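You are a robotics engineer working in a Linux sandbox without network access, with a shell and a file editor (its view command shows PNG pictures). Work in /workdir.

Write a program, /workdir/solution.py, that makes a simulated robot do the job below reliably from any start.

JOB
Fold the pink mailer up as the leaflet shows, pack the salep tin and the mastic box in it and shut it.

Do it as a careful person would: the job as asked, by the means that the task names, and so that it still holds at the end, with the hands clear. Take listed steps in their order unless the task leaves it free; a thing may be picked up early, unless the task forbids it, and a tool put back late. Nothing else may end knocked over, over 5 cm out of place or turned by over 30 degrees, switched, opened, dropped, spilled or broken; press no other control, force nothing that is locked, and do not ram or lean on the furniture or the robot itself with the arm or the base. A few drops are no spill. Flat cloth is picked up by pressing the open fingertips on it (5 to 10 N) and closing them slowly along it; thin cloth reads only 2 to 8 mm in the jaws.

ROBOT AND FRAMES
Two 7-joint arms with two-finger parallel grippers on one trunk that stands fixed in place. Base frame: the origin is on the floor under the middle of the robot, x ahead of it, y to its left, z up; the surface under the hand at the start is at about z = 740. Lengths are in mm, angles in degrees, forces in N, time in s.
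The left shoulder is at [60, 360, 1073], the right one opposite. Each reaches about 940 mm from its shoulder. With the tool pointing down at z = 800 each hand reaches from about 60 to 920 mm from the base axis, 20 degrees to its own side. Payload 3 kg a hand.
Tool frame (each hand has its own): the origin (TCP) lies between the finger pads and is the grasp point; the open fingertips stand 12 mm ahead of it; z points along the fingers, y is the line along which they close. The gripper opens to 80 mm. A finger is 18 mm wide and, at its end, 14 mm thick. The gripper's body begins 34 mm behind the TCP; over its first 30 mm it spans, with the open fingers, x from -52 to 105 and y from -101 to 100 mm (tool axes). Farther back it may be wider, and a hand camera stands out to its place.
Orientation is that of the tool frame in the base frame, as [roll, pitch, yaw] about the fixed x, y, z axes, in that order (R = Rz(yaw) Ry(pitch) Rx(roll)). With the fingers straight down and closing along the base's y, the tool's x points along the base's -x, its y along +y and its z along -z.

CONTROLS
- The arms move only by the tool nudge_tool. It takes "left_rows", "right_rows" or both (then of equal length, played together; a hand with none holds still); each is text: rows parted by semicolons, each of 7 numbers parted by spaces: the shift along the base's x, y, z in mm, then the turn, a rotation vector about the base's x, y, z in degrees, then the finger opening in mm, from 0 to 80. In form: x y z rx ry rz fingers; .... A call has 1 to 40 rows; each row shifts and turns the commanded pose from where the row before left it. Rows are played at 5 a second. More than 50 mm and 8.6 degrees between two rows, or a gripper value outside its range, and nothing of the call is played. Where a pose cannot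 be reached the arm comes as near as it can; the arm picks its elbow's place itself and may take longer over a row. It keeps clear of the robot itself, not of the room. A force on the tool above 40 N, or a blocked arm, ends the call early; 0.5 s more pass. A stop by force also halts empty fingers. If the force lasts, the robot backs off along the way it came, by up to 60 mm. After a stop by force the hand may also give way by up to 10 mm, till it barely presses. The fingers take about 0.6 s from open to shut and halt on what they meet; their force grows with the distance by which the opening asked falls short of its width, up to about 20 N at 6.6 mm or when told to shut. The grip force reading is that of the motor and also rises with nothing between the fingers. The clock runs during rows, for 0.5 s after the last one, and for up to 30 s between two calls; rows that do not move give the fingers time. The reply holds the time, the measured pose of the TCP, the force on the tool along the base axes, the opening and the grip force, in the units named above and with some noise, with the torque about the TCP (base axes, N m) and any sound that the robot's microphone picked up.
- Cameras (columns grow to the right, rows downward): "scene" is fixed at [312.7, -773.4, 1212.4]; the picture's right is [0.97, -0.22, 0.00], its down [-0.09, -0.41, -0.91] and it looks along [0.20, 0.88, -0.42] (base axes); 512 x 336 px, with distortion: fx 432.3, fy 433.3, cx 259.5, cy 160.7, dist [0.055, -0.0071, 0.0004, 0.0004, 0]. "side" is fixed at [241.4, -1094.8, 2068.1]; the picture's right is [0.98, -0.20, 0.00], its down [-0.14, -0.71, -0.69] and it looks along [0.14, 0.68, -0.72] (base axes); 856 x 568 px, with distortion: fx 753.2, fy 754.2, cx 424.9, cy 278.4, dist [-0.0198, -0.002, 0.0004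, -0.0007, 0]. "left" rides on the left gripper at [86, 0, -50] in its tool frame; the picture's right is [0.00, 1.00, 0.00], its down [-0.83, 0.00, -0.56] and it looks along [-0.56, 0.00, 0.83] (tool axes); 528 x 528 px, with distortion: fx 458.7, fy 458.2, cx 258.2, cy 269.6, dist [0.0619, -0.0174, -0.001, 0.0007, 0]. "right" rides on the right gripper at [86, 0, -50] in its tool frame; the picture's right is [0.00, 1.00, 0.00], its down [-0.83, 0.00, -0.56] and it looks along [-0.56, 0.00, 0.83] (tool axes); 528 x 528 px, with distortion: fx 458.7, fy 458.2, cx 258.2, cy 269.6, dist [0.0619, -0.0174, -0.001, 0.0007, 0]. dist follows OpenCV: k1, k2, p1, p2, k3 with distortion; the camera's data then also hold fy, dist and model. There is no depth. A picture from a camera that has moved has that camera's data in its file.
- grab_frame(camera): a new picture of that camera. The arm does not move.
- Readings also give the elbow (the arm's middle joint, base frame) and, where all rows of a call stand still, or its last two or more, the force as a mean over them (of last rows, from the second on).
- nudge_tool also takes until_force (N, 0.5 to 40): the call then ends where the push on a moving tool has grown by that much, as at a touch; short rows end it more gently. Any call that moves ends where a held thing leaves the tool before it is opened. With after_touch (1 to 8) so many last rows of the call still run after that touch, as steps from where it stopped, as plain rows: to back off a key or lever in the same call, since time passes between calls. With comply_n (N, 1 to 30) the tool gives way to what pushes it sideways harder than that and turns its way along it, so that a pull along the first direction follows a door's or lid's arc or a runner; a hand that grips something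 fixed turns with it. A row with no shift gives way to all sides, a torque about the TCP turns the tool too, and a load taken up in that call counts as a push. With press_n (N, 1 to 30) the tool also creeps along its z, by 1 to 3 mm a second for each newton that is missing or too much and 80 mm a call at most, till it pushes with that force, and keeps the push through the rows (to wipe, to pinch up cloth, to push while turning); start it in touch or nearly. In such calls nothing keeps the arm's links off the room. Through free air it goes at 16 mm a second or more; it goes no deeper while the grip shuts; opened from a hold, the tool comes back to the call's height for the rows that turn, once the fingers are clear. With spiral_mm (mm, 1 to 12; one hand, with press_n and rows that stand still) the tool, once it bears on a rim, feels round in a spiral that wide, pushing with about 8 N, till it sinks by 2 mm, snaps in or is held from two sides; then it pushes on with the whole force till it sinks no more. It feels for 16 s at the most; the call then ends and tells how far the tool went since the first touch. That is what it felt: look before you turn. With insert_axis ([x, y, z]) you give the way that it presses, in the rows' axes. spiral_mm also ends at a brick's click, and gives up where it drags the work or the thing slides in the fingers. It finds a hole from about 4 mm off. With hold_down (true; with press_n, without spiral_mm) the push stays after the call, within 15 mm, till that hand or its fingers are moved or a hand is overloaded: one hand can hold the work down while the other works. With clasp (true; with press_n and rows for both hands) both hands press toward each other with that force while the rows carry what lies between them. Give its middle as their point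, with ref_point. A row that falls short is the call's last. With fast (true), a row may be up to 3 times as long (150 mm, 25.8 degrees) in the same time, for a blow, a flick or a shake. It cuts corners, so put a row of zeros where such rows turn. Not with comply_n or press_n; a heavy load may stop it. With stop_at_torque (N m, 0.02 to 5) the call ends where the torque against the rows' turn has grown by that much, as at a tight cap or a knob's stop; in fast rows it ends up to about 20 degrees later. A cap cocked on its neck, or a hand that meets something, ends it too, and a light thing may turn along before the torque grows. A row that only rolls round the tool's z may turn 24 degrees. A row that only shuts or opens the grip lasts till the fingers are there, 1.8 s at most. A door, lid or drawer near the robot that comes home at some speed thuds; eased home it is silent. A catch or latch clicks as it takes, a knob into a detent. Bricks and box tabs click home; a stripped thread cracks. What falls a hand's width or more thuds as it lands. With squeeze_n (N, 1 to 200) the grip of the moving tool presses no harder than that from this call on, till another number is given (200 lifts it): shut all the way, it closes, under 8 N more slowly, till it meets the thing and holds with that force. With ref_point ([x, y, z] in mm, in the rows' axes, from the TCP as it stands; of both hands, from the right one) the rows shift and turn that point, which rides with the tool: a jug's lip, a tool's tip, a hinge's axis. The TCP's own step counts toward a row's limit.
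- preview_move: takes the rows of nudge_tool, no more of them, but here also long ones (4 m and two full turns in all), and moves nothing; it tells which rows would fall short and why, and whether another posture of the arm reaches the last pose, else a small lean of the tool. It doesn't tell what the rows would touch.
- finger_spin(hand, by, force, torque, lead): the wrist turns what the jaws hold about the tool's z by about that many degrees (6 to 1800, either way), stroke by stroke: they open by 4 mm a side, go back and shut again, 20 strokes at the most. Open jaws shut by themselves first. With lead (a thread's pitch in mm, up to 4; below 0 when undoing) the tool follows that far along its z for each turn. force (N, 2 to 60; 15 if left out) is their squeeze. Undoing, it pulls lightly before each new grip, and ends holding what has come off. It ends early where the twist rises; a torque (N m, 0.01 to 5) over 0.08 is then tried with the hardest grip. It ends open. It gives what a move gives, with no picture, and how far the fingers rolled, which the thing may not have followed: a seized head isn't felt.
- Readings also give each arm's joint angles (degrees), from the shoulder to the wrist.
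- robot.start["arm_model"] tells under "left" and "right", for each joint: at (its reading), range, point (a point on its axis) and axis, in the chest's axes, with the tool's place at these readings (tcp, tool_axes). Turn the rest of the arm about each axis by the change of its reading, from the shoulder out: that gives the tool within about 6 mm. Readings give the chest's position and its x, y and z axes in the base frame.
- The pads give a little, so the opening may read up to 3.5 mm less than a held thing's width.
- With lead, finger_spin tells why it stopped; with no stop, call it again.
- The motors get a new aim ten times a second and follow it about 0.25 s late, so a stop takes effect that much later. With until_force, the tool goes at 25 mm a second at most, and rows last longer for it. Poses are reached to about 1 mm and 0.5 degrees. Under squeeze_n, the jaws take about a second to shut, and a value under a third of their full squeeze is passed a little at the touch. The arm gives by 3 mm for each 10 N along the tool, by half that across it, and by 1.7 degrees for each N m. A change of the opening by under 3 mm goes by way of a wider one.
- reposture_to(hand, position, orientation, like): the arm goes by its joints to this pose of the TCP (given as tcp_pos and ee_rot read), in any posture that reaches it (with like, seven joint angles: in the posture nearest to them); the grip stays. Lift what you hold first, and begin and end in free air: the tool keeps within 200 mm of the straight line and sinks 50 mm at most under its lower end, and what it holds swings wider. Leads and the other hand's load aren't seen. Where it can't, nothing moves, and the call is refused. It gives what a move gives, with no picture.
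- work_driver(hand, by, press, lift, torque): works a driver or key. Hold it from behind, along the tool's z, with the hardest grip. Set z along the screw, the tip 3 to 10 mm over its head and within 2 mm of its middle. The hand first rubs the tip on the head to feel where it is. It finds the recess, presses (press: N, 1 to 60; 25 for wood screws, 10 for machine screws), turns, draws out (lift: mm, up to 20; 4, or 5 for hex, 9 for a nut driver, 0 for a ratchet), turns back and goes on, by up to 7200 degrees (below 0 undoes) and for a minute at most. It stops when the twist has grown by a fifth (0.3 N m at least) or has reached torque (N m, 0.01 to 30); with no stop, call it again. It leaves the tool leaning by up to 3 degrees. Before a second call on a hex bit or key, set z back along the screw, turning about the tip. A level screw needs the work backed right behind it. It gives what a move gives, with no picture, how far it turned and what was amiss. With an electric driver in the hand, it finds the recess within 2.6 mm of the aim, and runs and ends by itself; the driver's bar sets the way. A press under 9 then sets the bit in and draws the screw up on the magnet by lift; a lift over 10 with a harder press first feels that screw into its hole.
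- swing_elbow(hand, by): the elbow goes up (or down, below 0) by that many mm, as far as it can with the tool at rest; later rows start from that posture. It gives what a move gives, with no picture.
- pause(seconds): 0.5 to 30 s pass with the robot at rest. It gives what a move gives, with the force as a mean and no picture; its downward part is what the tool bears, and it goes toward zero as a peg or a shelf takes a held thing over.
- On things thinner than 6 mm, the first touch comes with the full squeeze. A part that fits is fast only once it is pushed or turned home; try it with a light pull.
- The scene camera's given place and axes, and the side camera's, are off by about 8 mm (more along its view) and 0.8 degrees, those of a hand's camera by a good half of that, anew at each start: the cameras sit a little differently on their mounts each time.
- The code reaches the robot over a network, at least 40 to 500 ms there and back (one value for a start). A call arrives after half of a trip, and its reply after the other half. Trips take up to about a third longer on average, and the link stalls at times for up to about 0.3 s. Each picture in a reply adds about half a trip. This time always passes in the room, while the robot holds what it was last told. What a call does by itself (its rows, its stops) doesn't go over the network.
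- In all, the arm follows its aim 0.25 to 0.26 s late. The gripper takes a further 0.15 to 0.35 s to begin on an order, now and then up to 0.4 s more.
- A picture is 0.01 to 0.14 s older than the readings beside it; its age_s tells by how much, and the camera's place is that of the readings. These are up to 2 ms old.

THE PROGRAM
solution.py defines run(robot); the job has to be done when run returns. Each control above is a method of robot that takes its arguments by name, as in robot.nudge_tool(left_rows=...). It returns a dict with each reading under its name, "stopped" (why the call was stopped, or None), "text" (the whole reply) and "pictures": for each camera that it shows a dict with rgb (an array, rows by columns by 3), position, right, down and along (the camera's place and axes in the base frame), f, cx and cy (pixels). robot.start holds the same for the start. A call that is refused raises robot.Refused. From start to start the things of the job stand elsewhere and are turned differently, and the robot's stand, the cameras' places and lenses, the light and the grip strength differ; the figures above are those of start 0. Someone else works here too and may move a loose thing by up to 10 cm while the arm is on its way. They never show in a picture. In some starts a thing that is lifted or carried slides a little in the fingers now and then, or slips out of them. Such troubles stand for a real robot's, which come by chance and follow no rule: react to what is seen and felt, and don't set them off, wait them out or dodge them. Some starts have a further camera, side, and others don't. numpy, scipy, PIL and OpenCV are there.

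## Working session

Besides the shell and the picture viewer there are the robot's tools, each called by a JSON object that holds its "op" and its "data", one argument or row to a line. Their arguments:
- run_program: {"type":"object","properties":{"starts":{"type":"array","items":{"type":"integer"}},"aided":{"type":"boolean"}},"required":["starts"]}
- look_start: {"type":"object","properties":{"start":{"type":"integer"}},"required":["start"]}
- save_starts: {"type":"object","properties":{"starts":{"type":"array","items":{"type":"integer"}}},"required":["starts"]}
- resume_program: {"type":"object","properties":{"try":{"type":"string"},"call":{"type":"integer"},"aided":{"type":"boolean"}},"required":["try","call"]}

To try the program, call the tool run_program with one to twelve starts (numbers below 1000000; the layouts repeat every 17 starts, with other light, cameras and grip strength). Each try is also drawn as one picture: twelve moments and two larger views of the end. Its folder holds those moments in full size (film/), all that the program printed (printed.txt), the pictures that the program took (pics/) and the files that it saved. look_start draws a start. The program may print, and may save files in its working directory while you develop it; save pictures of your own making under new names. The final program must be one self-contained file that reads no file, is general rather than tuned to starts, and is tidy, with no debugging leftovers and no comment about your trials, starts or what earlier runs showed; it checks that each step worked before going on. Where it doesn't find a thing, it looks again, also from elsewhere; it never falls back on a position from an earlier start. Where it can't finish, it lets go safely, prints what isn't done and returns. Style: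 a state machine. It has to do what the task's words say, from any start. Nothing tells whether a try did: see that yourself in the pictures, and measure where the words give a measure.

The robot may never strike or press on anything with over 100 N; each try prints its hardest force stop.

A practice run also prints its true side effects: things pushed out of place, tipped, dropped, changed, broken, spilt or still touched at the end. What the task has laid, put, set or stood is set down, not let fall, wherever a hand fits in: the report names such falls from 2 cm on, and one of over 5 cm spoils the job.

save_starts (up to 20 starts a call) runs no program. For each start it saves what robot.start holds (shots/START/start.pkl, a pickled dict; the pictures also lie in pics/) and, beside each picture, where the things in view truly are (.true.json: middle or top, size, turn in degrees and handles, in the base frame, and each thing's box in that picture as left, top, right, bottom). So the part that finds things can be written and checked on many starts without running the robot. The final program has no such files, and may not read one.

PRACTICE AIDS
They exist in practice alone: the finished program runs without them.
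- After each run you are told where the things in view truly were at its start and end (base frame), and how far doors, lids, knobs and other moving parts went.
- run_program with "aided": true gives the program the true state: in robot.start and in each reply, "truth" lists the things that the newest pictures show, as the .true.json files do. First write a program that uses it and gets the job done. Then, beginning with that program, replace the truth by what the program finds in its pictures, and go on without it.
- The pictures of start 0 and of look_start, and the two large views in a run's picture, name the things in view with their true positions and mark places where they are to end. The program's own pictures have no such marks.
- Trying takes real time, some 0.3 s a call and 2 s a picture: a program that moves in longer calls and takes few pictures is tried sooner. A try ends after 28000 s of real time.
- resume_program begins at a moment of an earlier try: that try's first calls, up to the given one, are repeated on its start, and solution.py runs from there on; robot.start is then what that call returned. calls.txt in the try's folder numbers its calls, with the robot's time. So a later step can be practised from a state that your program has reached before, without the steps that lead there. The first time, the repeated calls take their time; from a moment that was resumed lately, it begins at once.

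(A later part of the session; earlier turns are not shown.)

```bash
cd /workdir; sed -n 288,415p src/d_job.py
```

```text
        arms.go({side: [pinch(start, 0, flap, 40).drawn_back(45)]})
        arms.go({side: [pinch(start, 0, flap, 40)]}, step=15, wait=1)
        arms.grip(side, 0, wait=3)
        require(arms.opening(side) > 1.5, 'the fingers missed the tuck flap')
        arms.go({side: [pinch(start.towards(goal, k), 0, np.interp(k, (0, 1 / 3), (flap, 92))).up(5)
                        for k in np.linspace(0, 1, 18)] + [pinch(goal, 0, 92)]}, step=25, wait=1)
        self.mailer.frame = goal
        require(arms.opening(side) > 1.5, 'the tuck flap slipped out of the fingers')
        self.hold_down(-side)
        self.mailer.expect({'back': 77, 'lid': 1, 'tuck': 2})
        arms.go({side: [pinch(goal, a, flap_at(a)) for a in sweep(0, 142, 25)]}, step=20, wait=1)
        arms.wait(6)
        arms.go({side: [pinch(goal, a, flap_at(a) - 10) for a in sweep(142, 80, 7)]}, step=25, wait=1)
        arms.grip(side, 50)
        arms.go({side: [arms.aim[side].up(40), arms.aim[side].up(40).moved(vec(0, -200 * side, 0))]})
        self.look()
        require(self.angle('back') > 50, 'the back wall does not stay up')

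    def crease_back(self):
        arms, side = self.arms, self.lead
        self.hold_down(-side)
        frame = self.across

        def behind(a):
            return frame.pose(side, rim(HALF_Y, 47, a, 34), 0, np.interp(a, (60, 115), (-31, -8)), grip=30,
                              ref=INNER_EDGE)

        ready, aside = behind(35).moved(frame.along(30 * side, 0)), frame.along(0, -250)
        self.mailer.expect({'back': 88}, {('back ear', ear): -13 for ear in NAME})
        arms.settle(side)
        arms.go({side: [ready.moved(aside).up(170), ready.moved(aside).up(20), ready]})
        arms.go({side: [behind(a) for a in np.linspace(35, 138, 17)]}, step=8, wait=2)
        self.crease_wall(side, frame, 149.5)
        arms.go({side: [behind(a) for a in np.linspace(138, 35, 12)] + [ready]}, step=15)
        arms.go({side: [ready.moved(aside).up(20), ready.moved(aside).up(80)]})
        self.look()
        require(self.angle('back') > 82, 'the back wall does not stay upright')

    # ------------------------------------------------------------------ ears, sides, wings and tuck

    def hold_down(self, side):
        """Has a hand hold the mailer: on its side wall if that stands, else on the strip that lies flat."""
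        arms = self.arms
        if side in arms.holding:
            return
        arms.settle(side)
        if self.angle(('outer', side)) > 80:
            top = self.box.pose(side, (89.3, -30, 60.6), -29, -33.5, -17.5, grip=0, ref=(-3, 0, TIP))
            arms.go({side: [top.up(50).moved(self.box.along(40 * side, 0)), top.up(25)]}, wait=1)
            arms.hold(side, top, 14, self.box.along(-2 * side, 0))
        else:
            strip = self.box.pose(side, (188, 0, 0), 0, -20, grip=70, ref=OUTER_EDGE)
            arms.go({side: [strip.up(100), strip.up(25)]}, wait=1)
            arms.hold(side, strip, 16)

    def get_ready(self, side, posture):
        """Makes one hand ready for work on the mailer while the other holds it down."""
        if side in self.arms.holding:
            self.arms.let_go(side)
            self.look()
        if -side not in self.arms.holding:
            self.hold_down(-side)
            self.look()
        self.arms.settle(side, posture)

    def fold_back_ear(self, side):
        arms, box = self.arms, self.box

        def ear(a):
            grip, r = np.interp(a, (40, 90), (78, 36)), np.interp(a, (60, 100), (35, 43))
            at = (EAR_X + r * cos(a) + SKIN * sin(a), 57.5 - r * sin(a) + SKIN * cos(a), 35)
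            return box.pose(side, at, -min(a, 90), -27, 0, grip, ref=(-9, -grip / 2, TIP))

        ready, out = ear(-22).moved(box.along(0, 2)), box.along(side * cos(22), sin(22))
        arms.go({side: [ready.moved(70 * out).up(60), ready.moved(45 * out), ready]}, step=30)
        arms.go({side: [ear(a) for a in sweep(-22, 146, 21)]}, wait=1)
        arms.wait(5)
        arms.go({side: [ear(a) for a in sweep(146, 72, 7)]})

    def square_back(self, side):
        """Takes the folded back ear and draws the back wall upright by it."""
        arms = self.arms
        arms.go({side: [self.box.pose(side, (87, 22, 44), -88, -20, grip=30)]})
        arms.grip(side, 0, wait=5, squeeze_n=3)
        arms.go({side: [self.box.pose(side, (86, 14, 37), -88, -22)]}, step=3, wait=2)
        arms.grip(side, 36, squeeze_n=200)

    def fold_front_ear(self, side):
        arms, box = self.arms, self.box

        def ear(a):
            past = np.interp(a, (88, 105), (0, 1))
            at = (EAR_X + 38 * cos(a) + SKIN * sin(a), -57.5 + 38 * sin(a) - SKIN * cos(a) + 2 * past, 30)
            return box.pose(side, at, -90, -10, -20, 0, ref=(18 * past - 9, FINGER, TIP))

        ready = ear(-25).moved(box.along(0, -10))
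        arms.go({side: [ready.up(50), ready]}, step=30)
        arms.go({side: [ear(a) for a in sweep(-25, 150, 20)]}, wait=1)
        arms.wait(5)
        arms.go({side: [ear(a) for a in sweep(150, 68, 8)]})

    def square_front(self, side):
        """Nudges the front wall upright from outside."""
        def at(x, y):
            return self.box.pose(side, (x, y, 45), -90, -15, grip=0, ref=INNER_EDGE)

        self.arms.go({side: [at(115, -55), at(110, -80), at(65, -78)]}, step=25)
        self.arms.go({side: [at(65, -56.5)]}, step=5, wait=3)
        self.arms.go({side: [at(65, -75)]}, step=8)

    def fold_ears(self, which):
        """Turns in the two ears of one side. That pushes the walls out, so after the last ears they are set right."""
        arms, side = self.arms, which * self.lead
        self.get_ready(side, ELBOW_IN)
        walls = 83 if which > 0 else 88
        self.mailer.expect({('back ear', side): 83, ('front ear', side): 85, 'front': walls, 'back': walls})
        for fold, square in ((self.fold_back_ear, self.square_back), (self.fold_front_ear, self.square_front)):
            fold(side)
            if which < 0:
                square(side)
            arms.go({side: [arms.aim[side].up(45)]})
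        self.look()
        require(min(self.angle(('back ear', side)), self.angle(('front ear', side))) > 60, 'an ear does not stay in')

    def raise_strip(self, side):
        """Lifts the strip of a side by its end until a finger gets under it, and stands it up."""
        arms, box = self.arms, self.box
```

```bash
cd /workdir; cat dev/model.py dev/vis.py; cat l.sh m.py; W=220 ./l.sh 055_start13 398 412
```

```text
"""Offline model: arm kinematics, hand shape, mailer panels, clearances, drawing."""
import numpy as np, pickle, cv2
from scipy.spatial.transform import Rotation as Rot
AM = pickle.load(open('/workdir/shots/0/start.pkl','rb'))['arm_model']
def rodr(a, t):
    K = np.array([[0,-a[2],a[1]],[a[2],0,-a[0]],[-a[1],a[0],0]]); return np.eye(3)+np.sin(t)*K+(1-np.cos(t))*K@K
class Arm:
    def __init__(s, h):
        m = AM[h]; s.at = np.radians(m['at']); s.rng = np.radians(m['range']); s.P = np.array(m['point'])+[0,0,1073]
        s.ax = np.array(m['axis']); s.ax /= np.linalg.norm(s.ax,axis=1)[:,None]
        s.tcp = np.array(m['tcp'])+[0,0,1073]; s.R0 = np.array(m['tool_axes']).T
        s.nom = np.radians([0,0,0,125,0,55,0.]); s.h = h
    def fk(s, q):
        R = np.eye(3); t = np.zeros(3); P = []; X = []
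        for i in range(7):
            P.append(R@s.P[i]+t); X.append(R@s.ax[i])
            Ri = rodr(s.ax[i], q[i]-s.at[i]); t = t+R@(s.P[i]-Ri@s.P[i]); R = R@Ri
        return R@s.tcp+t, R@s.R0, np.array(P), np.array(X)
    def ik(s, p, R, q=None, it=60):
        q = s.at.copy() if q is None else q.copy()
        for k in range(it):
            p0, R0, P, X = s.fk(q)
            e = np.r_[(p-p0)/300, Rot.from_matrix(R@R0.T).as_rotvec()]
            J = np.vstack([np.cross(X, p0-P).T/300, X.T]); n = np.linalg.norm(e)
            if n > 0.3: e *= 0.3/n
            Ji = J.T@np.linalg.inv(J@J.T+1e-4*np.eye(6))
            pull = (s.nom-q)*np.array([.2,0,1,0,.15,0,0])*(0.25 if k < it-8 else 0)
            dq = Ji@e+(np.eye(7)-Ji@J)@pull
            q = np.clip(q+dq, s.rng[:,0], s.rng[:,1])
            if n < 1e-4 and np.abs(dq).max() < 3e-3: break
        p0, R0, P, X = s.fk(q)
        return q, np.linalg.norm(p-p0), np.degrees(Rot.from_matrix(R@R0.T).magnitude())
def _step(s, q, p, R, it=4):
    for k in range(it):
        p0,R0,Pj,X = s.fk(q); e = np.r_[(p-p0)/300, Rot.from_matrix(R@R0.T).as_rotvec()]
        if np.abs(e).max() < 2e-4: break
        J = np.vstack([np.cross(X,p0-Pj).T/300, X.T])
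        dq = J.T@np.linalg.solve(J@J.T+1e-5*np.eye(6), e); qn = q+dq
        out = (qn < s.rng[:,0]) | (qn > s.rng[:,1])
        if out.any():
            J = J*~out; dq = J.T@np.linalg.solve(J@J.T+1e-4*np.eye(6), e)
        q = np.clip(q+dq*min(1, .3/max(1e-9, np.abs(dq).max())), s.rng[:,0], s.rng[:,1])
    return q
def _near(s, like, p, R):
    q = like.copy()
    for k in range(80):
        p0,R0,Pj,X = s.fk(q); e = np.r_[(p-p0)/300, Rot.from_matrix(R@R0.T).as_rotvec()]; e *= min(1, .3/max(1e-9, np.linalg.norm(e)))
        J = np.vstack([np.cross(X,p0-Pj).T/300, X.T]); Ji = J.T@np.linalg.inv(J@J.T+1e-4*np.eye(6))
        q = np.clip(q+Ji@e+(np.eye(7)-Ji@J)@(like-q)*(.3 if k < 70 else 0), s.rng[:,0], s.rng[:,1])
    return q
Arm.step = _step; Arm.near = _near
ARMS = {h: Arm(h) for h in ('left','right')}
def boxes(g):
    B = [('slab',(0,0,-67),(20,102,33)), ('block',(-42,0,-62.5),(12,20,18.5)), ('cam',(90,0,-64),(16,14,16)), ('stick',(50,0,-85),(30,5,14)), ('bump',(0,-45,-128),(22,50,22))]
    for s in (1,-1):
        B += [('tip',(0,s*(g/2+7),2.7),(9,7,9.7)), ('shank',(0,s*(g/2+13),-14),(10,7,7)), ('shank',(0,s*(g/2+17),-27),(10.5,10,7))]
    return B
def box_pts(c, h, d=6):
    ax = [np.linspace(-h[i],h[i],max(2,int(2*h[i]/d)+1)) for i in range(3)]
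    G = np.stack(np.meshgrid(*ax,indexing='ij'),-1).reshape(-1,3)
    return G[(np.abs(np.abs(G)-h)<1e-6).any(1)]+c
def box_sdf(P, c, h):
    d = np.abs(P-c)-h; return np.linalg.norm(np.maximum(d,0),axis=1)+np.minimum(d.max(1),0)
def seg_sdf(P, a, b, r):
    t = np.clip((P-a)@(b-a)/max((b-a)@(b-a),1e-9),0,1); return np.linalg.norm(P-a-t[:,None]*(b-a),axis=1)-r
class Hand:
    def __init__(s, h, p, R, g, q=None, exact=False):
        s.h, s.p, s.R, s.g = h, np.array(p,float), R.as_matrix(), g
        s.q, s.ep, s.er = (q, 0, 0) if exact else ARMS[h].ik(s.p, s.R, q); p0,R0,P,X = ARMS[h].fk(s.q)
        s.ep = np.linalg.norm(p0-s.p); s.er = np.degrees(Rot.from_matrix(s.R@R0.T).magnitude()); s.elbow = P[3]
        T = lambda v: s.R@np.array(v,float)+s.p
        f = X[4]*np.sign(X[4]@(P[5]-P[3])); W = P[4]+f*(f@(P[5]-P[4])); a = X[5]*(1 if h == 'right' else -1)
        s.caps = [('l7',T([0,0,-145]),T([0,0,-250]),45), ('l6',W-a*5,W+a*25,46), ('l6',W,T([0,0,-207]),44), ('hub',W+a*75,W+a*85,48), ('fore',W+a*88,W+a*75-f*190,34), ('fore',W+a*20-f*230,W-f*370,56), ('upper',P[0],P[3],65)]
        s.B = boxes(g)
    def sdf(s, P):
        L = (P-s.p)@s.R
        D = [box_sdf(L,np.array(c),np.array(h)) for n,c,h in s.B]+[seg_sdf(P,a,b,r) for n,a,b,r in s.caps]
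        D = np.array(D); i,j = np.unravel_index(D.argmin(),D.shape); return D[i,j], ([b[0] for b in s.B]+[c[0] for c in s.caps])[i], j
    def part_dist(s, P):
        L = (P-s.p)@s.R; out = {}
        for n,c,h in s.B: out[n] = min(out.get(n,1e9), box_sdf(L,np.array(c),np.array(h)).min())
        for n,a,b,r in s.caps: out[n] = min(out.get(n,1e9), seg_sdf(P,a,b,r).min())
        return out
    def lowest(s, edge=0):
        T = lambda P: np.minimum(box_sdf(P,np.array([edge+500,0,700]),np.array([500,900,40])), box_sdf(P,np.array([0,0,700]),np.array([165,900,40]))).min()
        out = [(T(box_pts(np.array(c),np.array(h),8)@s.R.T+s.p),n) for n,c,h in s.B if n not in ('tip','shank')]+[(T(np.linspace(a,b,8))-r,n) for n,a,b,r in s.caps]
        return min(out)
def hand_gap(a, b):
    for u in (a,b): u.caps = [(n,p,q,r-(16 if n == 'hub' and r == 48 else 0)) for n,p,q,r in u.caps]
    best = (1e9,)
    for u,v in ((a,b),(b,a)):
        for n,c,h in u.B:
            d,m,_ = v.sdf(box_pts(np.array(c),np.array(h),10)@u.R.T+u.p); best = min(best,(d,u.h[0]+'.'+n,v.h[0]+'.'+m))
        for n,p,q,r in u.caps:
            d,m,_ = v.sdf(np.linspace(p,q,20)); best = min(best,(d-r,u.h[0]+'.'+n,v.h[0]+'.'+m))
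    return best
# panels: name -> (parent, hinge point, hinge axis, polygon) in the flat blank's frame
def panels():
    P = {'base': (None,None,None,[(-88.3,-56.6),(88.3,-56.6),(88.3,56.6),(-88.3,56.6)]),
         'F': ('base',(0,-56.6),(-1,0),[(-85,-56.6),(85,-56.6),(85,-114.2),(-85,-114.2)]),
         'B': ('base',(0,56.6),(1,0),[(-85,56.6),(85,56.6),(85,114.4),(-85,114.4)]),
         'LID': ('B',(0,114.4),(1,0),[(-77,114.4),(77,114.4),(77,224.2),(-77,224.2)]),
         'T': ('LID',(0,224.2),(1,0),[(-72.3,224.2),(72.3,224.2),(72.3,254),(66,269),(50,275.5),(-50,275.5),(-66,269),(-72.3,254)])}
    for k,s in (('l',-1),('r',1)):
        m = lambda pts,t=1: [(s*x,t*y) for x,y in pts]
        ear = [(85,58.7),(134,58.7),(137,62),(137,96),(113,110),(85,112)]
        P[k+'fe'] = ('F',(s*85,0),(0,-s),m(ear,-1)); P[k+'be'] = ('B',(s*85,0),(0,-s),m(ear))
        P[k+'o'] = ('base',(s*88.3,0),(0,-s),m([(88.3,-57.5),(146.4,-57.5),(146.4,57.5),(88.3,57.5)]))
        P[k+'t'] = (k+'o',(s*146.4,0),(0,-s),m([(146.4,-53.5),(153.1,-53.3),(153.1,53.3),(146.4,53.5)]))
        P[k+'i'] = (k+'t',(s*153.1,0),(0,-s),m([(153.1,-53.3),(208.5,-50.3),(208.5,50.3),(153.1,53.3)]))
        P[k+'w'] = ('LID',(s*77,0),(0,-s),m([(77,117.5),(92,122),(110,139),(125.8,164),(125.8,201),(77,217)]))
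    return P
PAN = panels()
def fold(ang):
    T = {}
    for n,(par,pt,ax,poly) in PAN.items():
        if par is None: T[n] = (np.eye(3),np.array([0,0,1.5])); continue
        R,t = T[par]; Ri = rodr(np.array([*ax,0.]),np.radians(ang.get(n,0))); c = np.array([*pt,0.])
        T[n] = (R@Ri, t+R@(c-Ri@c))
    return T
_PTS = {}
for n,v in PAN.items():
    poly = np.array(v[3],np.float32); lo,hi = poly.min(0),poly.max(0)
    g = [(x,y) for x in np.arange(lo[0],hi[0],5) for y in np.arange(lo[1],hi[1],5) if cv2.pointPolygonTest(poly,(float(x),float(y)),False)>=0]
    for a,b in zip(poly,np.roll(poly,-1,0)): g += list(np.linspace(a,b,int(np.linalg.norm(a-b)/3)+2))
    _PTS[n] = np.c_[np.array(g),np.zeros(len(g))]
class Scene:
    def __init__(s, o=(520,0,740), yaw=-90, edge=0):
        s.edge = edge
        s.o = np.array(o,float); s.Q = Rot.from_euler('z',yaw,degrees=True); s.q = {'left':None,'right':None}
    def check(s, ang, hands, tag='', lim=12, draw=None):
        T = fold(ang); H = {}
        for h,(p,R,g) in hands.items():
            H[h] = Hand(h, s.o+s.Q.apply(np.array(p,float)), s.Q*R, g, s.q[h]); s.q[h] = H[h].q
        out = tag
        if len(H) == 2: d = hand_gap(H['left'],H['right']); out += ' gap %.0f %s/%s' % d
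        for h,a in H.items():
            out += ' | %s' % h[0]
            mg = np.degrees(np.minimum(a.q-ARMS[h].rng[:,0],ARMS[h].rng[:,1]-a.q))
            if a.ep > 1 or a.er > .5: out += ' UNREACH %.0f %.0f' % (a.ep,a.er)
            if mg.min() < 15: out += ' j%d@%.0f' % (mg.argmin()+1, np.degrees(a.q[mg.argmin()]))
            lo = a.lowest(s.edge)
            if lo[0] < lim: out += ' table:%s %.0f' % (lo[1],lo[0])
            for n,(R,t) in T.items():
                for part,d in a.part_dist(s.o+s.Q.apply(_PTS[n]@R.T+t)).items():
                    if d-1.5 < (lim if part not in ('tip','shank') else 3): out += ' %s-%s %.0f' % (part,n,d-1.5)
        print(out); s.last = (T,H)
        if draw is not None: draw.append(s.draw(tag))
        return H
    def draw(s, tag='', views=((1,0,0,0,0,1),(0,1,0,0,0,1),(1,0,0,0,1,0)), sc=0.8):
        T,H = s.last; ims = []
        for v in views:
            im = np.full((340,440,3),255,np.uint8); M = np.array(v,float).reshape(2,3); c0 = np.array([220,320 if v[5] else 200])
            px = lambda P: np.round(c0+(np.atleast_2d(P)@M.T)*[sc,-sc]).astype(np.int32)
            L = lambda P: s.Q.inv().apply(P-s.o)
            if v[5]: cv2.line(im,(0,320),(440,320),(150,150,150))
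            for h,a in H.items():
                col = (0,120,255) if h=='left' else (0,150,0)
                for n,c,hh in a.B: cv2.polylines(im,[cv2.convexHull(px(L(box_pts(np.array(c),np.array(hh),500)@a.R.T+a.p)))],True,col)
                for n,p,q,r in a.caps[:4]:
                    u = np.linspace(0,6.28,20); C = np.c_[np.cos(u),np.sin(u)]*r*sc
                    cv2.polylines(im,[cv2.convexHull(np.vstack([px(L(p))+C,px(L(q))+C]).astype(np.int32))],True,tuple(int(x*.4+150) for x in col))
            for n,(R,t) in T.items(): cv2.polylines(im,[px(np.c_[np.array(PAN[n][3]),np.zeros(len(PAN[n][3]))]@R.T+t)],True,(220,0,80))
            cv2.putText(im,tag,(4,14),0,.45,(0,0,0)); ims.append(im)
        return np.hstack(ims)
import numpy as np, json, cv2
from PIL import Image
def load(path):
    c=json.load(open(path+'.json')); c['rgb']=np.array(Image.open(path+'.png').convert('RGB')); return c
def project(c,P):
    P=np.asarray(P,float)-np.array(c['position'])
    z=P@np.array(c['along']); x=P@np.array(c['right'])/z; y=P@np.array(c['down'])/z
    k1,k2,p1,p2,k3=c.get('dist',[0]*5); r2=x*x+y*y; d=1+k1*r2+k2*r2*r2+k3*r2**3
    xd=x*d+2*p1*x*y+p2*(r2+2*x*x); yd=y*d+p1*(r2+2*y*y)+2*p2*x*y
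    return np.stack([c['f']*xd+c['cx'],c.get('fy',c['f'])*yd+c['cy']],-1)
def rectify(c,o,yaw,xr,yr,s,z):
    xs=np.arange(xr[0],xr[1],1/s); ys=np.arange(yr[1],yr[0],-1/s)
    X,Y=np.meshgrid(xs,ys); a=np.radians(yaw)
    P=np.stack([o[0]+X*np.cos(a)-Y*np.sin(a),o[1]+X*np.sin(a)+Y*np.cos(a),np.full_like(X,z)],-1)
    uv=project(c,P).astype(np.float32)
    return cv2.remap(c['rgb'],uv[...,0],uv[...,1],cv2.INTER_CUBIC)
#!/bin/bash
# l.sh RUN_START from to
awk -v a=${2:-0} -v b=${3:-9999} '/^#/{n=substr($1,2)+0} n>=a && n<=b' runs/$1*/log.txt | sed -E 's/stopped in row ([0-9]+) \((.)[a-z ]*\): the force on the tool passed.*/STOP row \1 \2/; s/stopped in row ([0-9]+) \((.)[a-z ]*\): the force on the tool changed.*/touch \1/; s/ +/ /g; s/#([0-9]+) ([a-z_]+):[0-9]+ t=[0-9]+/\1 \2/; s/\| \|/|/; s/ 74[12] y/ y/; s/ t0 / /; s/\.[0-9] ?\|/ |/' | cut -c1-${W:-190}
import sys,glob
from PIL import Image
# montage: m.py rundir [cols] [size] [first] [last]
d=sys.argv[1]; cols=int(sys.argv[2]) if len(sys.argv)>2 else 3; sz=int(sys.argv[3]) if len(sys.argv)>3 else 500
fs=[f for f in sorted(glob.glob(glob.glob('runs/'+d+'*')[0]+'/pics/*.png')) if not f.split('/')[-1].startswith('000_')]
a=int(sys.argv[4]) if len(sys.argv)>4 else 0; b=int(sys.argv[5]) if len(sys.argv)>5 else len(fs)
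fs=fs[a:b]; print([f.split('/')[-1] for f in fs])
ims=[Image.open(f).convert('RGB') for f in fs]
ims=[i.resize((sz,int(sz*i.size[1]/i.size[0])),Image.LANCZOS) for i in ims]
h=max(i.size[1] for i in ims)
W=Image.new('RGB',(sz*cols,h*((len(ims)+cols-1)//cols)))
for k,i in enumerate(ims): W.paste(i,((k%cols)*sz,(k//cols)*h))
W.save('pics/m.png')
398 hold L[-99.0 -31.5 70.7] f[0.8 -0.2 -0.9] g0 | F=86 B=84 LID=-16 lfe=90 lbe=89 lo=90 lt=84 li=96 rt=89 ri=90 lw=88 rw=91 | m 510 -56 y-93 
399 bear L[-98.9 -31.3 68.1] f[0.3 0.1 3.4] g0 | F=86 B=84 LID=-16 lfe=90 lbe=89 lo=90 lt=84 li=96 rt=89 ri=90 lw=88 rw=91 | m 510 -56 y-93 
400 bear L[-98.3 -31.1 68.0] f[-1.6 -2.2 10.7] g0 | F=86 B=84 LID=-16 lfe=90 lbe=90 lo=90 lt=84 li=96 rt=89 ri=90 lw=88 rw=91 | m 510 -56 y-93 
401 bear L[-98.2 -31.0 67.9] f[-1.3 -1.4 12.7] g0 | F=86 B=84 LID=-16 lfe=90 lbe=90 lo=90 lt=84 li=96 rt=89 ri=90 lw=88 rw=91 | m 510 -56 y-93 
402 look R[273.2 47.2 231.6] f[0.5 0.3 -0.2] g79 | F=86 B=84 LID=-16 lfe=90 rfe=90 lbe=90 lo=90 lt=84 li=96 rt=89 ri=90 lw=88 | m 510 -56 y-93 
403 views_from R[169.1 19.6 230.1] f[-0.1 0.5 0.5] g79 | F=86 B=84 LID=-16 lfe=90 lbe=90 lo=90 lt=84 li=96 rt=89 ri=90 lw=88 rw=91 | m 510 -56 y-93 
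404 views_from | F=86 B=84 LID=-16 lfe=90 lbe=90 lo=90 lt=84 li=96 rt=89 ri=90 lw=88 rw=91 | m 510 -56 y-93 right
405 settle R[272.1 46.2 231.0] f[-0.4 0.4 -0.9] g79 | F=86 B=84 LID=-16 lfe=90 rfe=90 lbe=90 lo=90 lt=84 li=96 rt=89 ri=90 lw=88 | m 510 -56 y-93 
406 lower_lid R[0.7 76.1 170.4] f[-0.3 -0.1 0.3] g79 | F=86 B=84 LID=-16 T=51 lfe=90 lbe=90 lo=90 lt=84 li=96 rt=89 lw=88 rw=91 | m 511 -56 y-93 
407 lower_lid R[-0.7 -55.1 105.3] f[0.6 1.5 0.8] g79 | F=86 LID=76 T=51 lfe=90 rfe=90 lbe=90 lo=90 lt=84 li=96 rt=89 lw=89 rw=90 | m 510 -57 y-93 
408 lower_lid R[-0.9 -22.1 204.2] f[-0.0 0.1 0.5] g79 | F=86 B=91 LID=42 T=51 lfe=90 lbe=90 lo=90 lt=84 li=96 rt=89 lw=88 rw=90 | m 510 -57 y-93 
409 look R[270.8 45.7 230.8] f[0.5 -0.6 0.3] g79 | F=86 B=91 LID=42 T=51 lfe=90 lbe=90 lo=90 lt=84 li=96 ri=90 lw=88 rw=90 | m 510 -57 y-93 
410 views_from R[168.4 18.2 231.5] f[-0.2 -0.0 -0.1] g79 | F=86 B=91 LID=42 T=51 lfe=90 lbe=90 lo=90 lt=84 li=96 ri=90 lw=88 rw=90 | m 510 -57 y-93 
411 views_from | F=86 B=91 LID=42 T=51 lfe=90 lbe=90 lo=90 lt=84 li=96 ri=90 lw=88 rw=90 | m 510 -57 y-93 right
412 settle R[271.0 45.9 231.1] f[0.2 0.2 0.1] g79 | F=86 B=91 LID=42 T=51 lfe=90 lbe=90 lo=90 lt=84 li=96 ri=90 lw=88 rw=90 | m 510 -57 y-93 
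```

{"op": "resume_program", "data": {
  "try": "055_start13",
  "call": 405,
  "aided": true
}}

```text
start 13: the program ran to its end; ended at 928 s after 30 calls; force stops 2, the hardest at 43 N; side effects: none; picture: runs/056_start13/film.png
truly, at the start (base frame, mm): pink mailer middle [570.0, 213.0, 741.0], turned -97.0 degrees; salep tin middle [495.0, 503.0, 748.0], turned -112.0 degrees; pink mailer inside top [574.0, 212.0, 743.0], turned -97.0 degrees; mastic box middle [473.0, -193.0, 748.0], turned -170.0 degrees; pink mailer right inner wall middle [548.0, 33.0, 741.0], turned to 0.0 degrees (shut 90.0, open 0.0); pink mailer left front ear middle [500.0, 332.0, 741.0], turned to -0.0 degrees (shut 90.0, open 0.0); pink mailer right wall top middle [552.0, 64.0, 741.0], turned to 0.0 degrees (shut 90.0, open 0.0); pink mailer front wall middle [485.0, 223.0, 741.0], turned to 0.0 degrees (shut 90.0, open 0.0); pink mailer right outer wall middle [556.0, 96.0, 741.0], turned to -0.0 degrees (shut 90.0, open 0.0); pink mailer right front ear middle [473.0, 114.0, 741.0], turned to -0.0 degrees (shut 90.0, open 0.0); pink mailer left outer wall middle [584.0, 330.0, 741.0], turned to -0.0 degrees (shut 90.0, open 0.0); pink mailer left wall top middle [588.0, 362.0, 741.0], turned to 0.0 degrees (shut 90.0, open 0.0); pink mailer left inner wall middle [592.0, 393.0, 741.0], turned to 0.0 degrees (shut 90.0, open 0.0); pink mailer right back ear middle [640.0, 94.0, 741.0], turned to 0.0 degrees (shut 90.0, open 0.0); pink mailer left back ear middle [667.0, 312.0, 741.0], turned to 0.0 degrees (shut 90.0, open 0.0); pink mailer back wall middle [655.0, 203.0, 741.0], turned to -0.0 degrees (shut 90.0, open 0.0)
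truly, at the end (base frame, mm): pink mailer middle [567.0, -156.0, 741.0], turned -106.0 degrees; salep tin middle [514.0, -11.0, 768.0], turned 6.0 degrees; pink mailer inside top [571.0, -158.0, 743.0], turned -106.0 degrees; mastic box middle [571.0, -380.0, 748.0], turned 180.0 degrees; pink mailer left front ear middle [561.0, -66.0, 769.0], turned to 89.5 degrees (shut 90.0, open 0.0); pink mailer left outer wall middle [592.0, -71.0, 771.0], turned to 89.5 degrees (shut 90.0, open 0.0); pink mailer left inner wall middle [590.0, -78.0, 771.0], turned to 93.1 degrees (shut 90.0, open 0.0); pink mailer right lid wing middle [560.0, -257.0, 838.0], turned to -2.7 degrees (shut 90.0, open 0.0); pink mailer left wall top middle [591.0, -75.0, 800.0], turned to 86.2 degrees (shut 90.0, open 0.0); pink mailer front wall middle [513.0, -141.0, 770.0], turned to 91.3 degrees (shut 90.0, open 0.0); pink mailer left lid wing middle [615.0, -68.0, 838.0], turned to -2.9 degrees (shut 90.0, open 0.0); pink mailer left back ear middle [624.0, -84.0, 771.0], turned to 89.5 degrees (shut 90.0, open 0.0); pink mailer right wall top middle [543.0, -238.0, 799.0], turned to 92.3 degrees (shut 90.0, open 0.0); pink mailer tuck flap middle [526.0, -144.0, 864.0], turned to 63.3 degrees (shut 90.0, open 0.0); pink mailer right back ear middle [576.0, -248.0, 771.0], turned to 89.4 degrees (shut 90.0, open 0.0); pink mailer lid middle [587.0, -162.0, 836.0], turned to 53.0 degrees (shut 90.0, open 0.0)
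truly, parts that move: pink mailer right inner wall turns from 90 (shut) to 0 (open) degrees: 0 at the start, -0.3 to 108.4 on the way, 87 at the end; pink mailer left front ear turns from 90 (shut) to 0 (open) degrees: -0 at the start, -27.8 to 148 on the way, 89.5 at the end; pink mailer right wall top turns from 90 (shut) to 0 (open) degrees: 0 at the start, -0.6 to 97.8 on the way, 92.3 at the end; pink mailer front wall turns from 90 (shut) to 0 (open) degrees: 0 at the start, 0 to 148.2 on the way, 91.3 at the end; pink mailer right outer wall turns from 90 (shut) to 0 (open) degrees: -0 at the start, -0.6 to 90.5 on the way, 89.5 at the end; pink mailer right front ear turns from 90 (shut) to 0 (open) degrees: -0 at the start, -27.8 to 144.1 on the way, 89.5 at the end; pink mailer left outer wall turns from 90 (shut) to 0 (open) degrees: -0 at the start, -0.6 to 90.5 on the way, 89.5 at the end; pink mailer left wall top turns from 90 (shut) to 0 (open) degrees: 0 at the start, -0.3 to 98.5 on the way, 86.2 at the end
the lid does not stay shut
```

```bash
cd /workdir; W=230 ./l.sh 056_start13; ls runs/056_start13; tail -40 runs/056_start13/calls.txt | cut -c1-200
```

```text
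1 bear L[-168.8 -162.1 58.5] f[0.2 -0.3 0.8] g0 | F=91 LID=44 T=68 lfe=90 lbe=89 lo=90 lt=86 li=93 ro=90 rt=92 lw=-3 rw=6 | m 593 -164 y-106 
2 bear L[-168.2 -163.0 55.4] f[0.1 1.2 0.8] g0 | F=91 LID=44 T=68 lfe=90 lbe=89 lo=90 lt=86 li=93 ro=90 rt=92 lw=-3 rw=6 | m 593 -164 y-106 
3 bear L[-167.3 -161.8 50.4] f[0.7 0.1 0.3] g0 | F=91 LID=44 T=68 lfe=90 lbe=89 lo=90 lt=86 li=93 ro=90 rt=92 lw=-3 rw=6 | m 593 -164 y-106 
4 bear L[-167.1 -162.1 46.2] f[-0.1 -0.9 -0.4] g0 | F=91 LID=44 T=68 lfe=90 lbe=89 lo=90 lt=86 li=93 ro=90 rt=92 lw=-3 rw=6 | m 593 -164 y-106 
5 bear L[-166.6 -162.4 42.5] f[0.0 -1.1 0.5] g0 | F=91 LID=44 T=68 lfe=90 lbe=89 lo=90 lt=86 li=93 ro=90 rt=92 lw=-3 rw=6 | m 593 -164 y-106 
6 bear L[-166.0 -163.2 38.6] f[0.4 -0.8 -0.5] g0 | F=91 LID=44 T=68 lfe=90 lbe=89 lo=90 lt=86 li=93 ro=90 rt=92 lw=-3 rw=6 | m 593 -164 y-106 
7 bear L[-165.3 -162.7 35.3] f[0.8 -0.9 0.2] g0 | F=91 LID=44 T=68 lfe=90 lbe=89 lo=90 lt=86 li=93 ro=90 rt=92 lw=-3 rw=6 | m 593 -164 y-106 
8 bear L[-164.7 -163.3 31.2] f[0.1 -1.3 -0.6] g0 | F=91 LID=44 T=68 lfe=90 lbe=89 lo=90 lt=86 li=93 ro=90 rt=92 lw=-3 rw=6 | m 593 -164 y-106 
9 bear L[-163.9 -163.9 27.5] f[-0.4 0.6 0.7] g0 | F=91 LID=44 T=68 lfe=90 lbe=89 lo=90 lt=86 li=93 ro=90 rt=92 lw=-3 rw=6 | m 593 -164 y-106 
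10 settle R[173.9 -5.4 231.4] f[-0.7 -0.2 -0.6] g79 | F=91 LID=44 T=68 lfe=90 lbe=89 lo=90 lt=86 li=93 ro=90 rt=92 lw=-3 rw=6 | m 593 -164 y-106 
11 shut_lid R[-0.0 -16.9 174.5] f[-0.6 -0.1 0.1] g79 | F=91 B=84 LID=44 T=68 lfe=90 rfe=90 lt=86 li=93 rt=92 ri=87 lw=-3 rw=6 | m 593 -164 y-106 
12 shut_lid R[-0.7 -22.4 144.8] f[0.4 0.3 0.8] g79 | F=91 B=84 LID=50 T=68 lfe=90 rfe=90 lt=86 li=93 rt=92 ri=87 lw=-3 rw=6 | m 592 -164 y-106 
13 shut_lid R[-0.3 -15.7 130.0] f[0.1 -0.5 1.1] g71 | F=91 B=84 LID=48 T=68 lfe=90 rfe=90 lt=86 li=93 rt=92 ri=87 lw=-3 rw=6 | m 589 -163 y-106 
14 shut_lid R[0.6 -18.5 125.9] f[0.7 -0.5 0.5] g69 | F=91 B=84 LID=51 T=71 lfe=90 rfe=90 lt=86 li=93 rt=92 ri=87 lw=-3 rw=6 | m 591 -163 y-106 
15 shut_lid R[-0.3 -21.1 122.6] f[0.5 0.3 -0.2] g65 | F=91 B=84 LID=54 T=73 lfe=90 rfe=90 lt=86 li=93 rt=92 ri=87 lw=-3 rw=6 | m 595 -165 y-107 
16 shut_lid R[-0.2 -24.2 118.7] f[-0.1 -0.4 1.6] g62 | F=91 B=85 LID=56 T=74 lfe=90 rfe=90 lt=86 li=93 rt=92 ri=87 lw=-3 rw=6 | m 599 -166 y-107 
17 shut_lid R[-0.6 -24.5 115.7] f[-0.9 0.9 0.3] g58 | F=91 B=85 LID=59 T=78 lfe=90 rfe=90 lt=86 li=93 rt=92 ri=87 lw=-3 rw=6 | m 602 -167 y-107 
18 shut_lid R[0.3 -25.7 111.9] f[-0.5 0.3 0.8] g55 | F=91 B=85 LID=62 T=78 lfe=90 rfe=90 lt=86 li=93 rt=92 ri=87 lw=-3 rw=6 | m 606 -168 y-107 
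19 shut_lid R[-0.0 -35.1 96.0] f[-0.3 -1.0 1.5] g55 | F=91 B=85 LID=72 T=73 lfe=90 rfe=90 lt=86 li=93 rt=92 ri=87 lw=-3 | m 608 -168 y-106 
20 shut_lid R[-0.6 -36.1 90.6] f[1.2 -0.2 3.6] g55 | F=91 LID=77 T=68 lfe=90 rfe=90 lo=90 lt=86 li=93 rt=92 ri=87 lw=-11 rw=-4 | m 607 -168 y-106 
21 shut_lid R[-0.1 -37.3 87.6] f[-1.1 0.5 3.4] g55 | F=91 LID=82 T=68 lfe=90 rfe=90 lo=90 lt=86 li=93 rt=92 ri=87 lw=-18 rw=-11 | m 605 -167 y-106 
22 shut_lid R[0.4 -31.4 98.2] f[1.8 1.0 3.7] g55 | F=91 B=85 LID=83 T=68 lfe=90 rfe=90 lt=86 li=93 rt=92 ri=87 lw=-20 rw=-13 | m 579 -159 y-106 
23 shut_lid R[0.1 -33.6 93.9] f[0.0 0.6 3.7] g55 | F=91 B=85 LID=84 T=68 lfe=90 rfe=90 lt=86 li=93 rt=92 ri=87 lw=-22 rw=-15 | m 579 -159 y-106 
24 shut_lid R[0.2 -34.0 91.6] f[2.2 -1.9 6.1] g54 | F=91 B=85 LID=86 T=64 lfe=90 rfe=90 lt=86 li=93 rt=92 ri=87 lw=-24 rw=-18 | m 579 -159 y-106 
25 shut_lid | F=91 B=85 LID=86 T=63 lfe=90 rfe=90 lt=86 li=93 rt=92 ri=87 lw=-24 rw=-18 | m 579 -159 y-106 
26 shut_lid R[-0.3 -25.4 114.8] f[-0.4 -0.6 0.8] g54 | F=91 B=85 LID=67 T=63 lfe=90 rfe=90 lt=86 li=93 rt=92 ri=87 lw=-3 rw=-3 | m 570 -157 y-106 
27 shut_lid R[0.6 -22.4 174.4] f[0.3 1.1 -0.2] g54 | F=91 B=85 LID=53 T=63 lfe=90 lo=90 lt=86 li=93 rt=92 ri=87 lw=-3 rw=-3 | m 567 -156 y-106 
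28 look R[174.5 21.7 231.0] f[0.8 -0.1 0.5] g54 | F=91 T=63 lfe=90 lbe=90 rbe=89 lo=90 lt=86 li=93 ro=90 rt=92 lw=-3 rw=-3 | m 567 -156 y-106 
29 views_from R[163.6 84.0 230.7] f[0.9 0.8 -0.1] g79 | F=91 LID=53 T=63 lfe=90 lbe=90 rbe=89 lo=90 lt=86 li=93 rt=92 lw=-3 rw=-3 | m 567 -156 y-106 
30 views_from | F=91 LID=53 T=63 lfe=90 lbe=90 rbe=89 lo=90 lt=86 li=93 rt=92 lw=-3 rw=-3 | m 567 -156 y-106 right
calls.txt
film
film.png
log.txt
looks.pkl
pics
printed.txt
q.txt
solution.py
396 849.3 s reposture_to
397 852.5 s nudge_tool
398 854.8 s nudge_tool
399 856.6 s nudge_tool
400 858.5 s nudge_tool
401 859.9 s nudge_tool
402 861.4 s nudge_tool
403 863.0 s nudge_tool
404 863.2 s grab_frame
405 864.7 s nudge_tool
406 866.6 s nudge_tool
407 868.5 s nudge_tool
408 870.3 s nudge_tool
409 872.2 s nudge_tool
410 874.0 s nudge_tool
411 875.9 s nudge_tool
412 877.8 s nudge_tool
413 879.6 s nudge_tool
414 881.5 s nudge_tool
415 882.7 s nudge_tool
416 886.6 s nudge_tool
417 891.1 s nudge_tool
418 892.7 s nudge_tool
419 894.3 s nudge_tool
420 895.3 s nudge_tool
421 896.6 s nudge_tool
422 898.5 s nudge_tool
423 900.4 s nudge_tool
424 902.3 s nudge_tool
425 904.1 s nudge_tool
426 906.0 s nudge_tool
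427 908.8 s nudge_tool
428 910.5 s nudge_tool
429 912.0 s nudge_tool
430 920.6 s pause
431 923.7 s nudge_tool
432 924.7 s nudge_tool
433 926.7 s nudge_tool
434 928.0 s nudge_tool
435 928.1 s grab_frame
```

View /workdir/runs/056_start13/film.png

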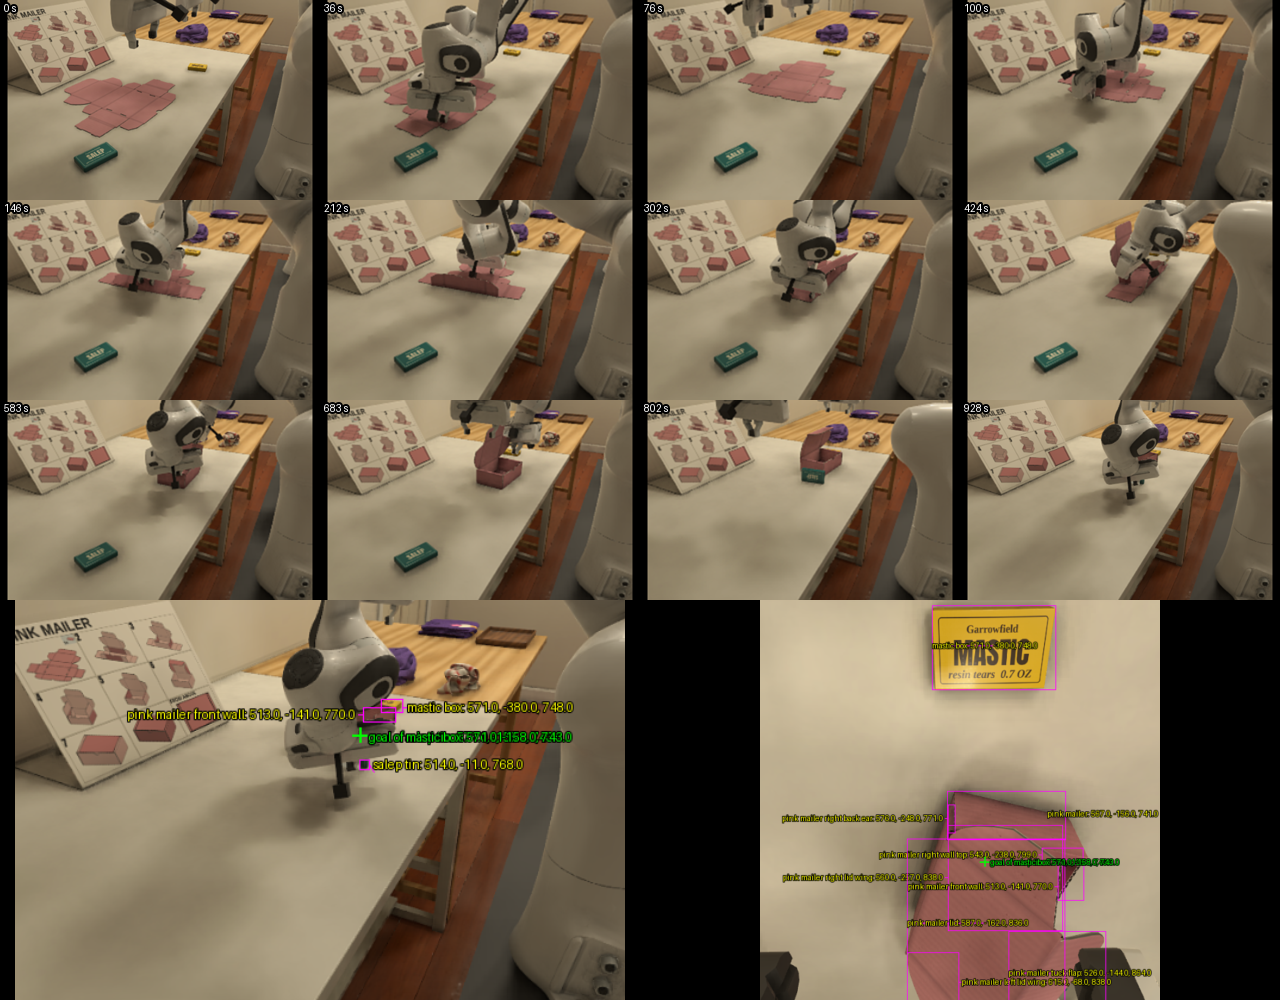

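```bash
cd /workdir; for d in runs/04[0-9]* runs/05*; do echo "$d $(stat -c %y $d/calls.txt | cut -c12-19) calls=$(wc -l < $d/calls.txt) own=$(grep -c '^#' $d/log.txt 2>/dev/null) $(head -1 $d/log.txt | cut -c1-60) | $(tail -1 $d/log.txt | sed 's/.*| F/F/' | cut -c1-70)"; done; head -3 runs/056_start13/calls.txt; diff <(head -405 runs/055_start13/calls.txt) <(head -405 runs/056_start13/calls.txt) | head -20
```

```text
runs/040_start12 00:00:00 calls=33 own=33 #1 park:218 t=6 L[-458.5 -64.2 48.5] f[0.3 0.0 1.2] g80.0 R[ | #33 lift2:384 t=90 R[-0.5 -6.3 46.3] f[0.7 1.0 -0.3] g70.4 |  | m 529 
runs/040_start13 00:00:00 calls=36 own=36 #1 park:218 t=4 L[-105.4 -103.3 199.9] f[0.4 0.5 -0.4] g79.8 | #36 lift2:384 t=84 R[0.1 -5.8 43.7] f[0.5 -0.7 -0.4] g69.9 |  | m 577 
runs/040_start9 00:00:00 calls=29 own=29 #1 park:218 t=5 L[-387.2 147.6 47.7] f[0.5 0.2 0.1] g80.1 R[ | F=2 | m 532 -59 741 y-8 t0 
runs/041_start15 00:00:00 calls=32 own=32 #1 park:224 t=6 L[62.3 -245.8 46.7] f[-0.3 -0.1 0.9] g80.0 R | FAILED front
runs/041_start9 00:00:00 calls=31 own=31 #1 park:224 t=6 L[-388.0 148.3 47.5] f[0.2 0.6 -0.1] g80.1 R | FAILED front
runs/042_start15 00:00:00 calls=89 own=89 #1 park:224 t=6 L[62.1 -244.7 46.3] f[0.1 0.4 0.5] g80.0 R[5 | FAILED stopped
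runs/042_start9 00:00:00 calls=85 own=85 #1 park:224 t=6 L[-388.2 147.4 47.8] f[0.1 0.1 0.2] g80.1 R[ | FAILED stopped
runs/043_start15 00:00:00 calls=119 own=32 #1 front_ear:335 t=260 R[138.9 -80.4 34.3] f[-0.2 0.2 0.1] g | #32 run:369 t=0  | LID=8 T=-2 rfe=73 lbe=-1 rbe=73 ro=6 rt=1 | m 519 -
runs/044_start15 00:00:00 calls=119 own=25 #1 side:344 t=275 R[227.9 1.2 36.8] f[-0.4 0.2 0.0] g0.1 | B | F=78 LID=8 rfe=77 lbe=-1 rbe=77 ro=51 rt=30 ri=64 | m 518 -61 742 y-90
runs/045_start15 00:00:00 calls=114 own=20 #1 side:344 t=275 R[227.9 1.2 36.8] f[-0.4 0.2 0.0] g0.1 | B | F=77 B=76 rfe=89 lbe=-1 rbe=89 ro=89 rt=45 ri=102 | m 518 -61 741 y-90
runs/046_start15 00:00:00 calls=124 own=30 #1 side:344 t=275 R[227.9 1.2 36.8] f[-0.4 0.2 0.0] g0.1 | B | F=81 B=81 LID=7 rfe=89 lbe=-1 rbe=89 lo=2 ro=88 rt=42 ri=104 | m 510 -
runs/047_start15 00:00:00 calls=129 own=129 #1 park:226 t=6 L[62.5 -245.8 46.5] f[-0.1 -0.2 0.6] g80.0 R | #129 run:372 t=0  | LID=7 rfe=84 lbe=-1 rbe=85 ro=52 rt=31 ri=71 | m 5
runs/047_start9 00:00:00 calls=116 own=116 #1 park:226 t=5 L[-388.1 147.7 47.8] f[0.0 0.2 0.2] g80.1 R[ | FAILED stopped
runs/048_start15 00:00:00 calls=144 own=144 #1 park:226 t=6 L[62.4 -245.6 46.9] f[-0.2 -0.2 0.9] g80.0 R | #144 run:394 t=0  | B=91 lfe=-25 rfe=-19 lbe=-24 rbe=-24 lo=-51 lt=1 l
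runs/048_start9 00:00:00 calls=140 own=140 #1 park:226 t=6 L[-387.8 147.5 48.4] f[0.3 0.3 0.5] g80.1 R[ | #140 run:394 t=0  | lfe=-31 rfe=-29 lbe=-35 rbe=-34 lo=47 lt=96 li=2 |
runs/049_start15 00:00:00 calls=140 own=140 #1 park:226 t=6 L[62.3 -245.8 46.7] f[-0.3 -0.1 0.9] g80.0 R | #140 run:397 t=0  | lfe=-11 rfe=90 lbe=-12 rbe=90 ro=90 rt=73 ri=106 |
runs/049_start9 00:00:00 calls=140 own=140 #1 park:226 t=5 L[-387.9 147.6 47.7] f[0.1 0.2 0.4] g80.1 R[ | #140 run:397 t=0  | lfe=84 rfe=-12 lbe=83 rbe=-14 lo=51 lt=37 li=69 | 
runs/050_start15 00:00:00 calls=145 own=7 #1 run:394 t=337 L[-388.1 16.7 228.8] f[-0.2 0.9 0.3] g69.5  | F=83 B=82 lfe=-10 rfe=86 lbe=-12 rbe=84 ri=64 | m 521 -58 741 y-90 t0 
runs/051_start15 00:00:00 calls=31 own=31 #1 park:226 t=6 L[62.3 -245.0 47.4] f[-0.2 -0.2 1.0] g80.0 R | FAILED stopped
runs/051_start9 00:00:00 calls=34 own=34 #1 park:226 t=5 L[-388.1 147.7 47.8] f[0.0 0.2 0.2] g80.1 R[ | FAILED stopped
runs/052_start15 00:00:00 calls=136 own=136 #1 park:241 t=6 L[62.5 -245.3 46.9] f[-0.1 -0.0 0.8] g80.0 R | FAILED lbe = 70
runs/052_start9 00:00:00 calls=152 own=152 #1 park:241 t=6 L[-387.6 147.9 47.7] f[0.1 0.5 -0.1] g80.1 R | FAILED no edge
runs/053_start15 00:00:00 calls=273 own=273 #1 park:243 t=6 L[62.3 -245.8 46.7] f[-0.3 -0.1 0.9] g80.0 R | F=86 B=84 LID=-18 lfe=90 rfe=89 lbe=90 lo=90 lt=88 li=91 rt=89 ri=90 l
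runs/053_start4 00:00:00 calls=236 own=236 #1 park:243 t=3 L[-240.3 148.8 47.7] f[0.0 -0.3 0.2] g79.7 R | FAILED lo = 51
runs/053_start9 00:00:00 calls=265 own=265 #1 park:243 t=6 L[-387.6 147.9 47.7] f[0.1 0.5 -0.1] g80.1 R | F=86 B=84 LID=-18 lfe=89 rfe=90 rbe=90 lt=90 li=90 ro=90 rt=89 ri=90 r
runs/054_start0 00:00:00 calls=330 own=330 #1 park:243 t=6 L[-206.0 -40.8 230.8] f[0.4 0.5 1.0] g79.8 R | F=86 B=91 LID=91 T=88 rfe=90 rbe=90 lo=90 lt=89 ro=90 rt=88 ri=91 rw=8
runs/054_start15 00:00:00 calls=318 own=318 #1 park:243 t=6 L[62.1 -244.7 46.3] f[0.1 0.4 0.5] g80.0 R[5 | F=86 B=91 LID=52 T=60 rfe=90 rbe=90 lt=84 ro=90 rt=89 ri=90 lw=90 rw=8
runs/054_start4 00:00:00 calls=315 own=315 #1 park:243 t=3 L[-240.3 148.5 46.7] f[-0.1 -0.4 -0.3] g79.7 | F=86 B=91 LID=52 T=57 lfe=90 lbe=90 lo=90 lt=87 li=92 rt=87 lw=90 rw=8
runs/055_start13 00:00:00 calls=550 own=550 #1 views_from:313 t=3 L[-42.7 -35.0 330.1] f[0.4 0.3 -0.3] g | F=86 B=84 LID=57 T=43 rfe=90 rbe=89 lt=84 ro=90 rt=88 ri=91 lw=88 rw=9
runs/055_start15 00:00:00 calls=452 own=452 #1 views_from:313 t=3 L[59.1 -183.0 330.0] f[-0.2 -0.3 0.4]  | F=86 B=85 LID=97 T=81 rfe=90 rbe=89 lo=90 lt=83 ro=90 rt=86 ri=93 rw=8
runs/055_start2 00:00:00 calls=440 own=440 #1 views_from:313 t=4 L[121.9 -216.1 330.4] f[0.1 0.7 -0.1]  | F=86 B=84 LID=98 T=80 rfe=90 rbe=89 lo=90 lt=86 ro=90 rt=85 ri=94 rw=9
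runs/055_start4 00:00:00 calls=563 own=563 #1 views_from:313 t=3 L[-199.0 160.3 330.1] f[0.0 0.0 -0.3]  | F=86 B=84 LID=59 T=30 lfe=90 lbe=89 lo=90 lt=86 li=93 rt=86 lw=92 rw=8
runs/056_start13 00:00:00 calls=435 own=30 #1 bear:241 t=867 L[-168.8 -162.1 58.5] f[0.2 -0.3 0.8] g0.0 | F=91 LID=53 T=63 lfe=90 lbe=90 rbe=89 lo=90 lt=86 li=93 rt=92 lw=-3 rw
1 3.3 s nudge_tool
2 3.5 s grab_frame
3 3.8 s grab_frame
5,234c5,234
< 5 8.2 s nudge_tool
< 6 8.4 s grab_frame
< 7 9.9 s nudge_tool
< 8 10.1 s grab_frame
< 9 11.0 s nudge_tool
< 10 12.5 s nudge_tool
< 11 14.7 s nudge_tool
< 12 17.4 s nudge_tool
< 13 18.2 s nudge_tool
< 14 19.7 s nudge_tool
< 15 21.6 s nudge_tool
< 16 22.8 s nudge_tool
< 17 26.2 s nudge_tool
< 18 27.3 s nudge_tool
< 19 30.1 s nudge_tool
< 20 30.2 s grab_frame
< 21 30.5 s grab_frame
< 22 32.1 s nudge_tool
< 23 34.5 s nudge_tool
```

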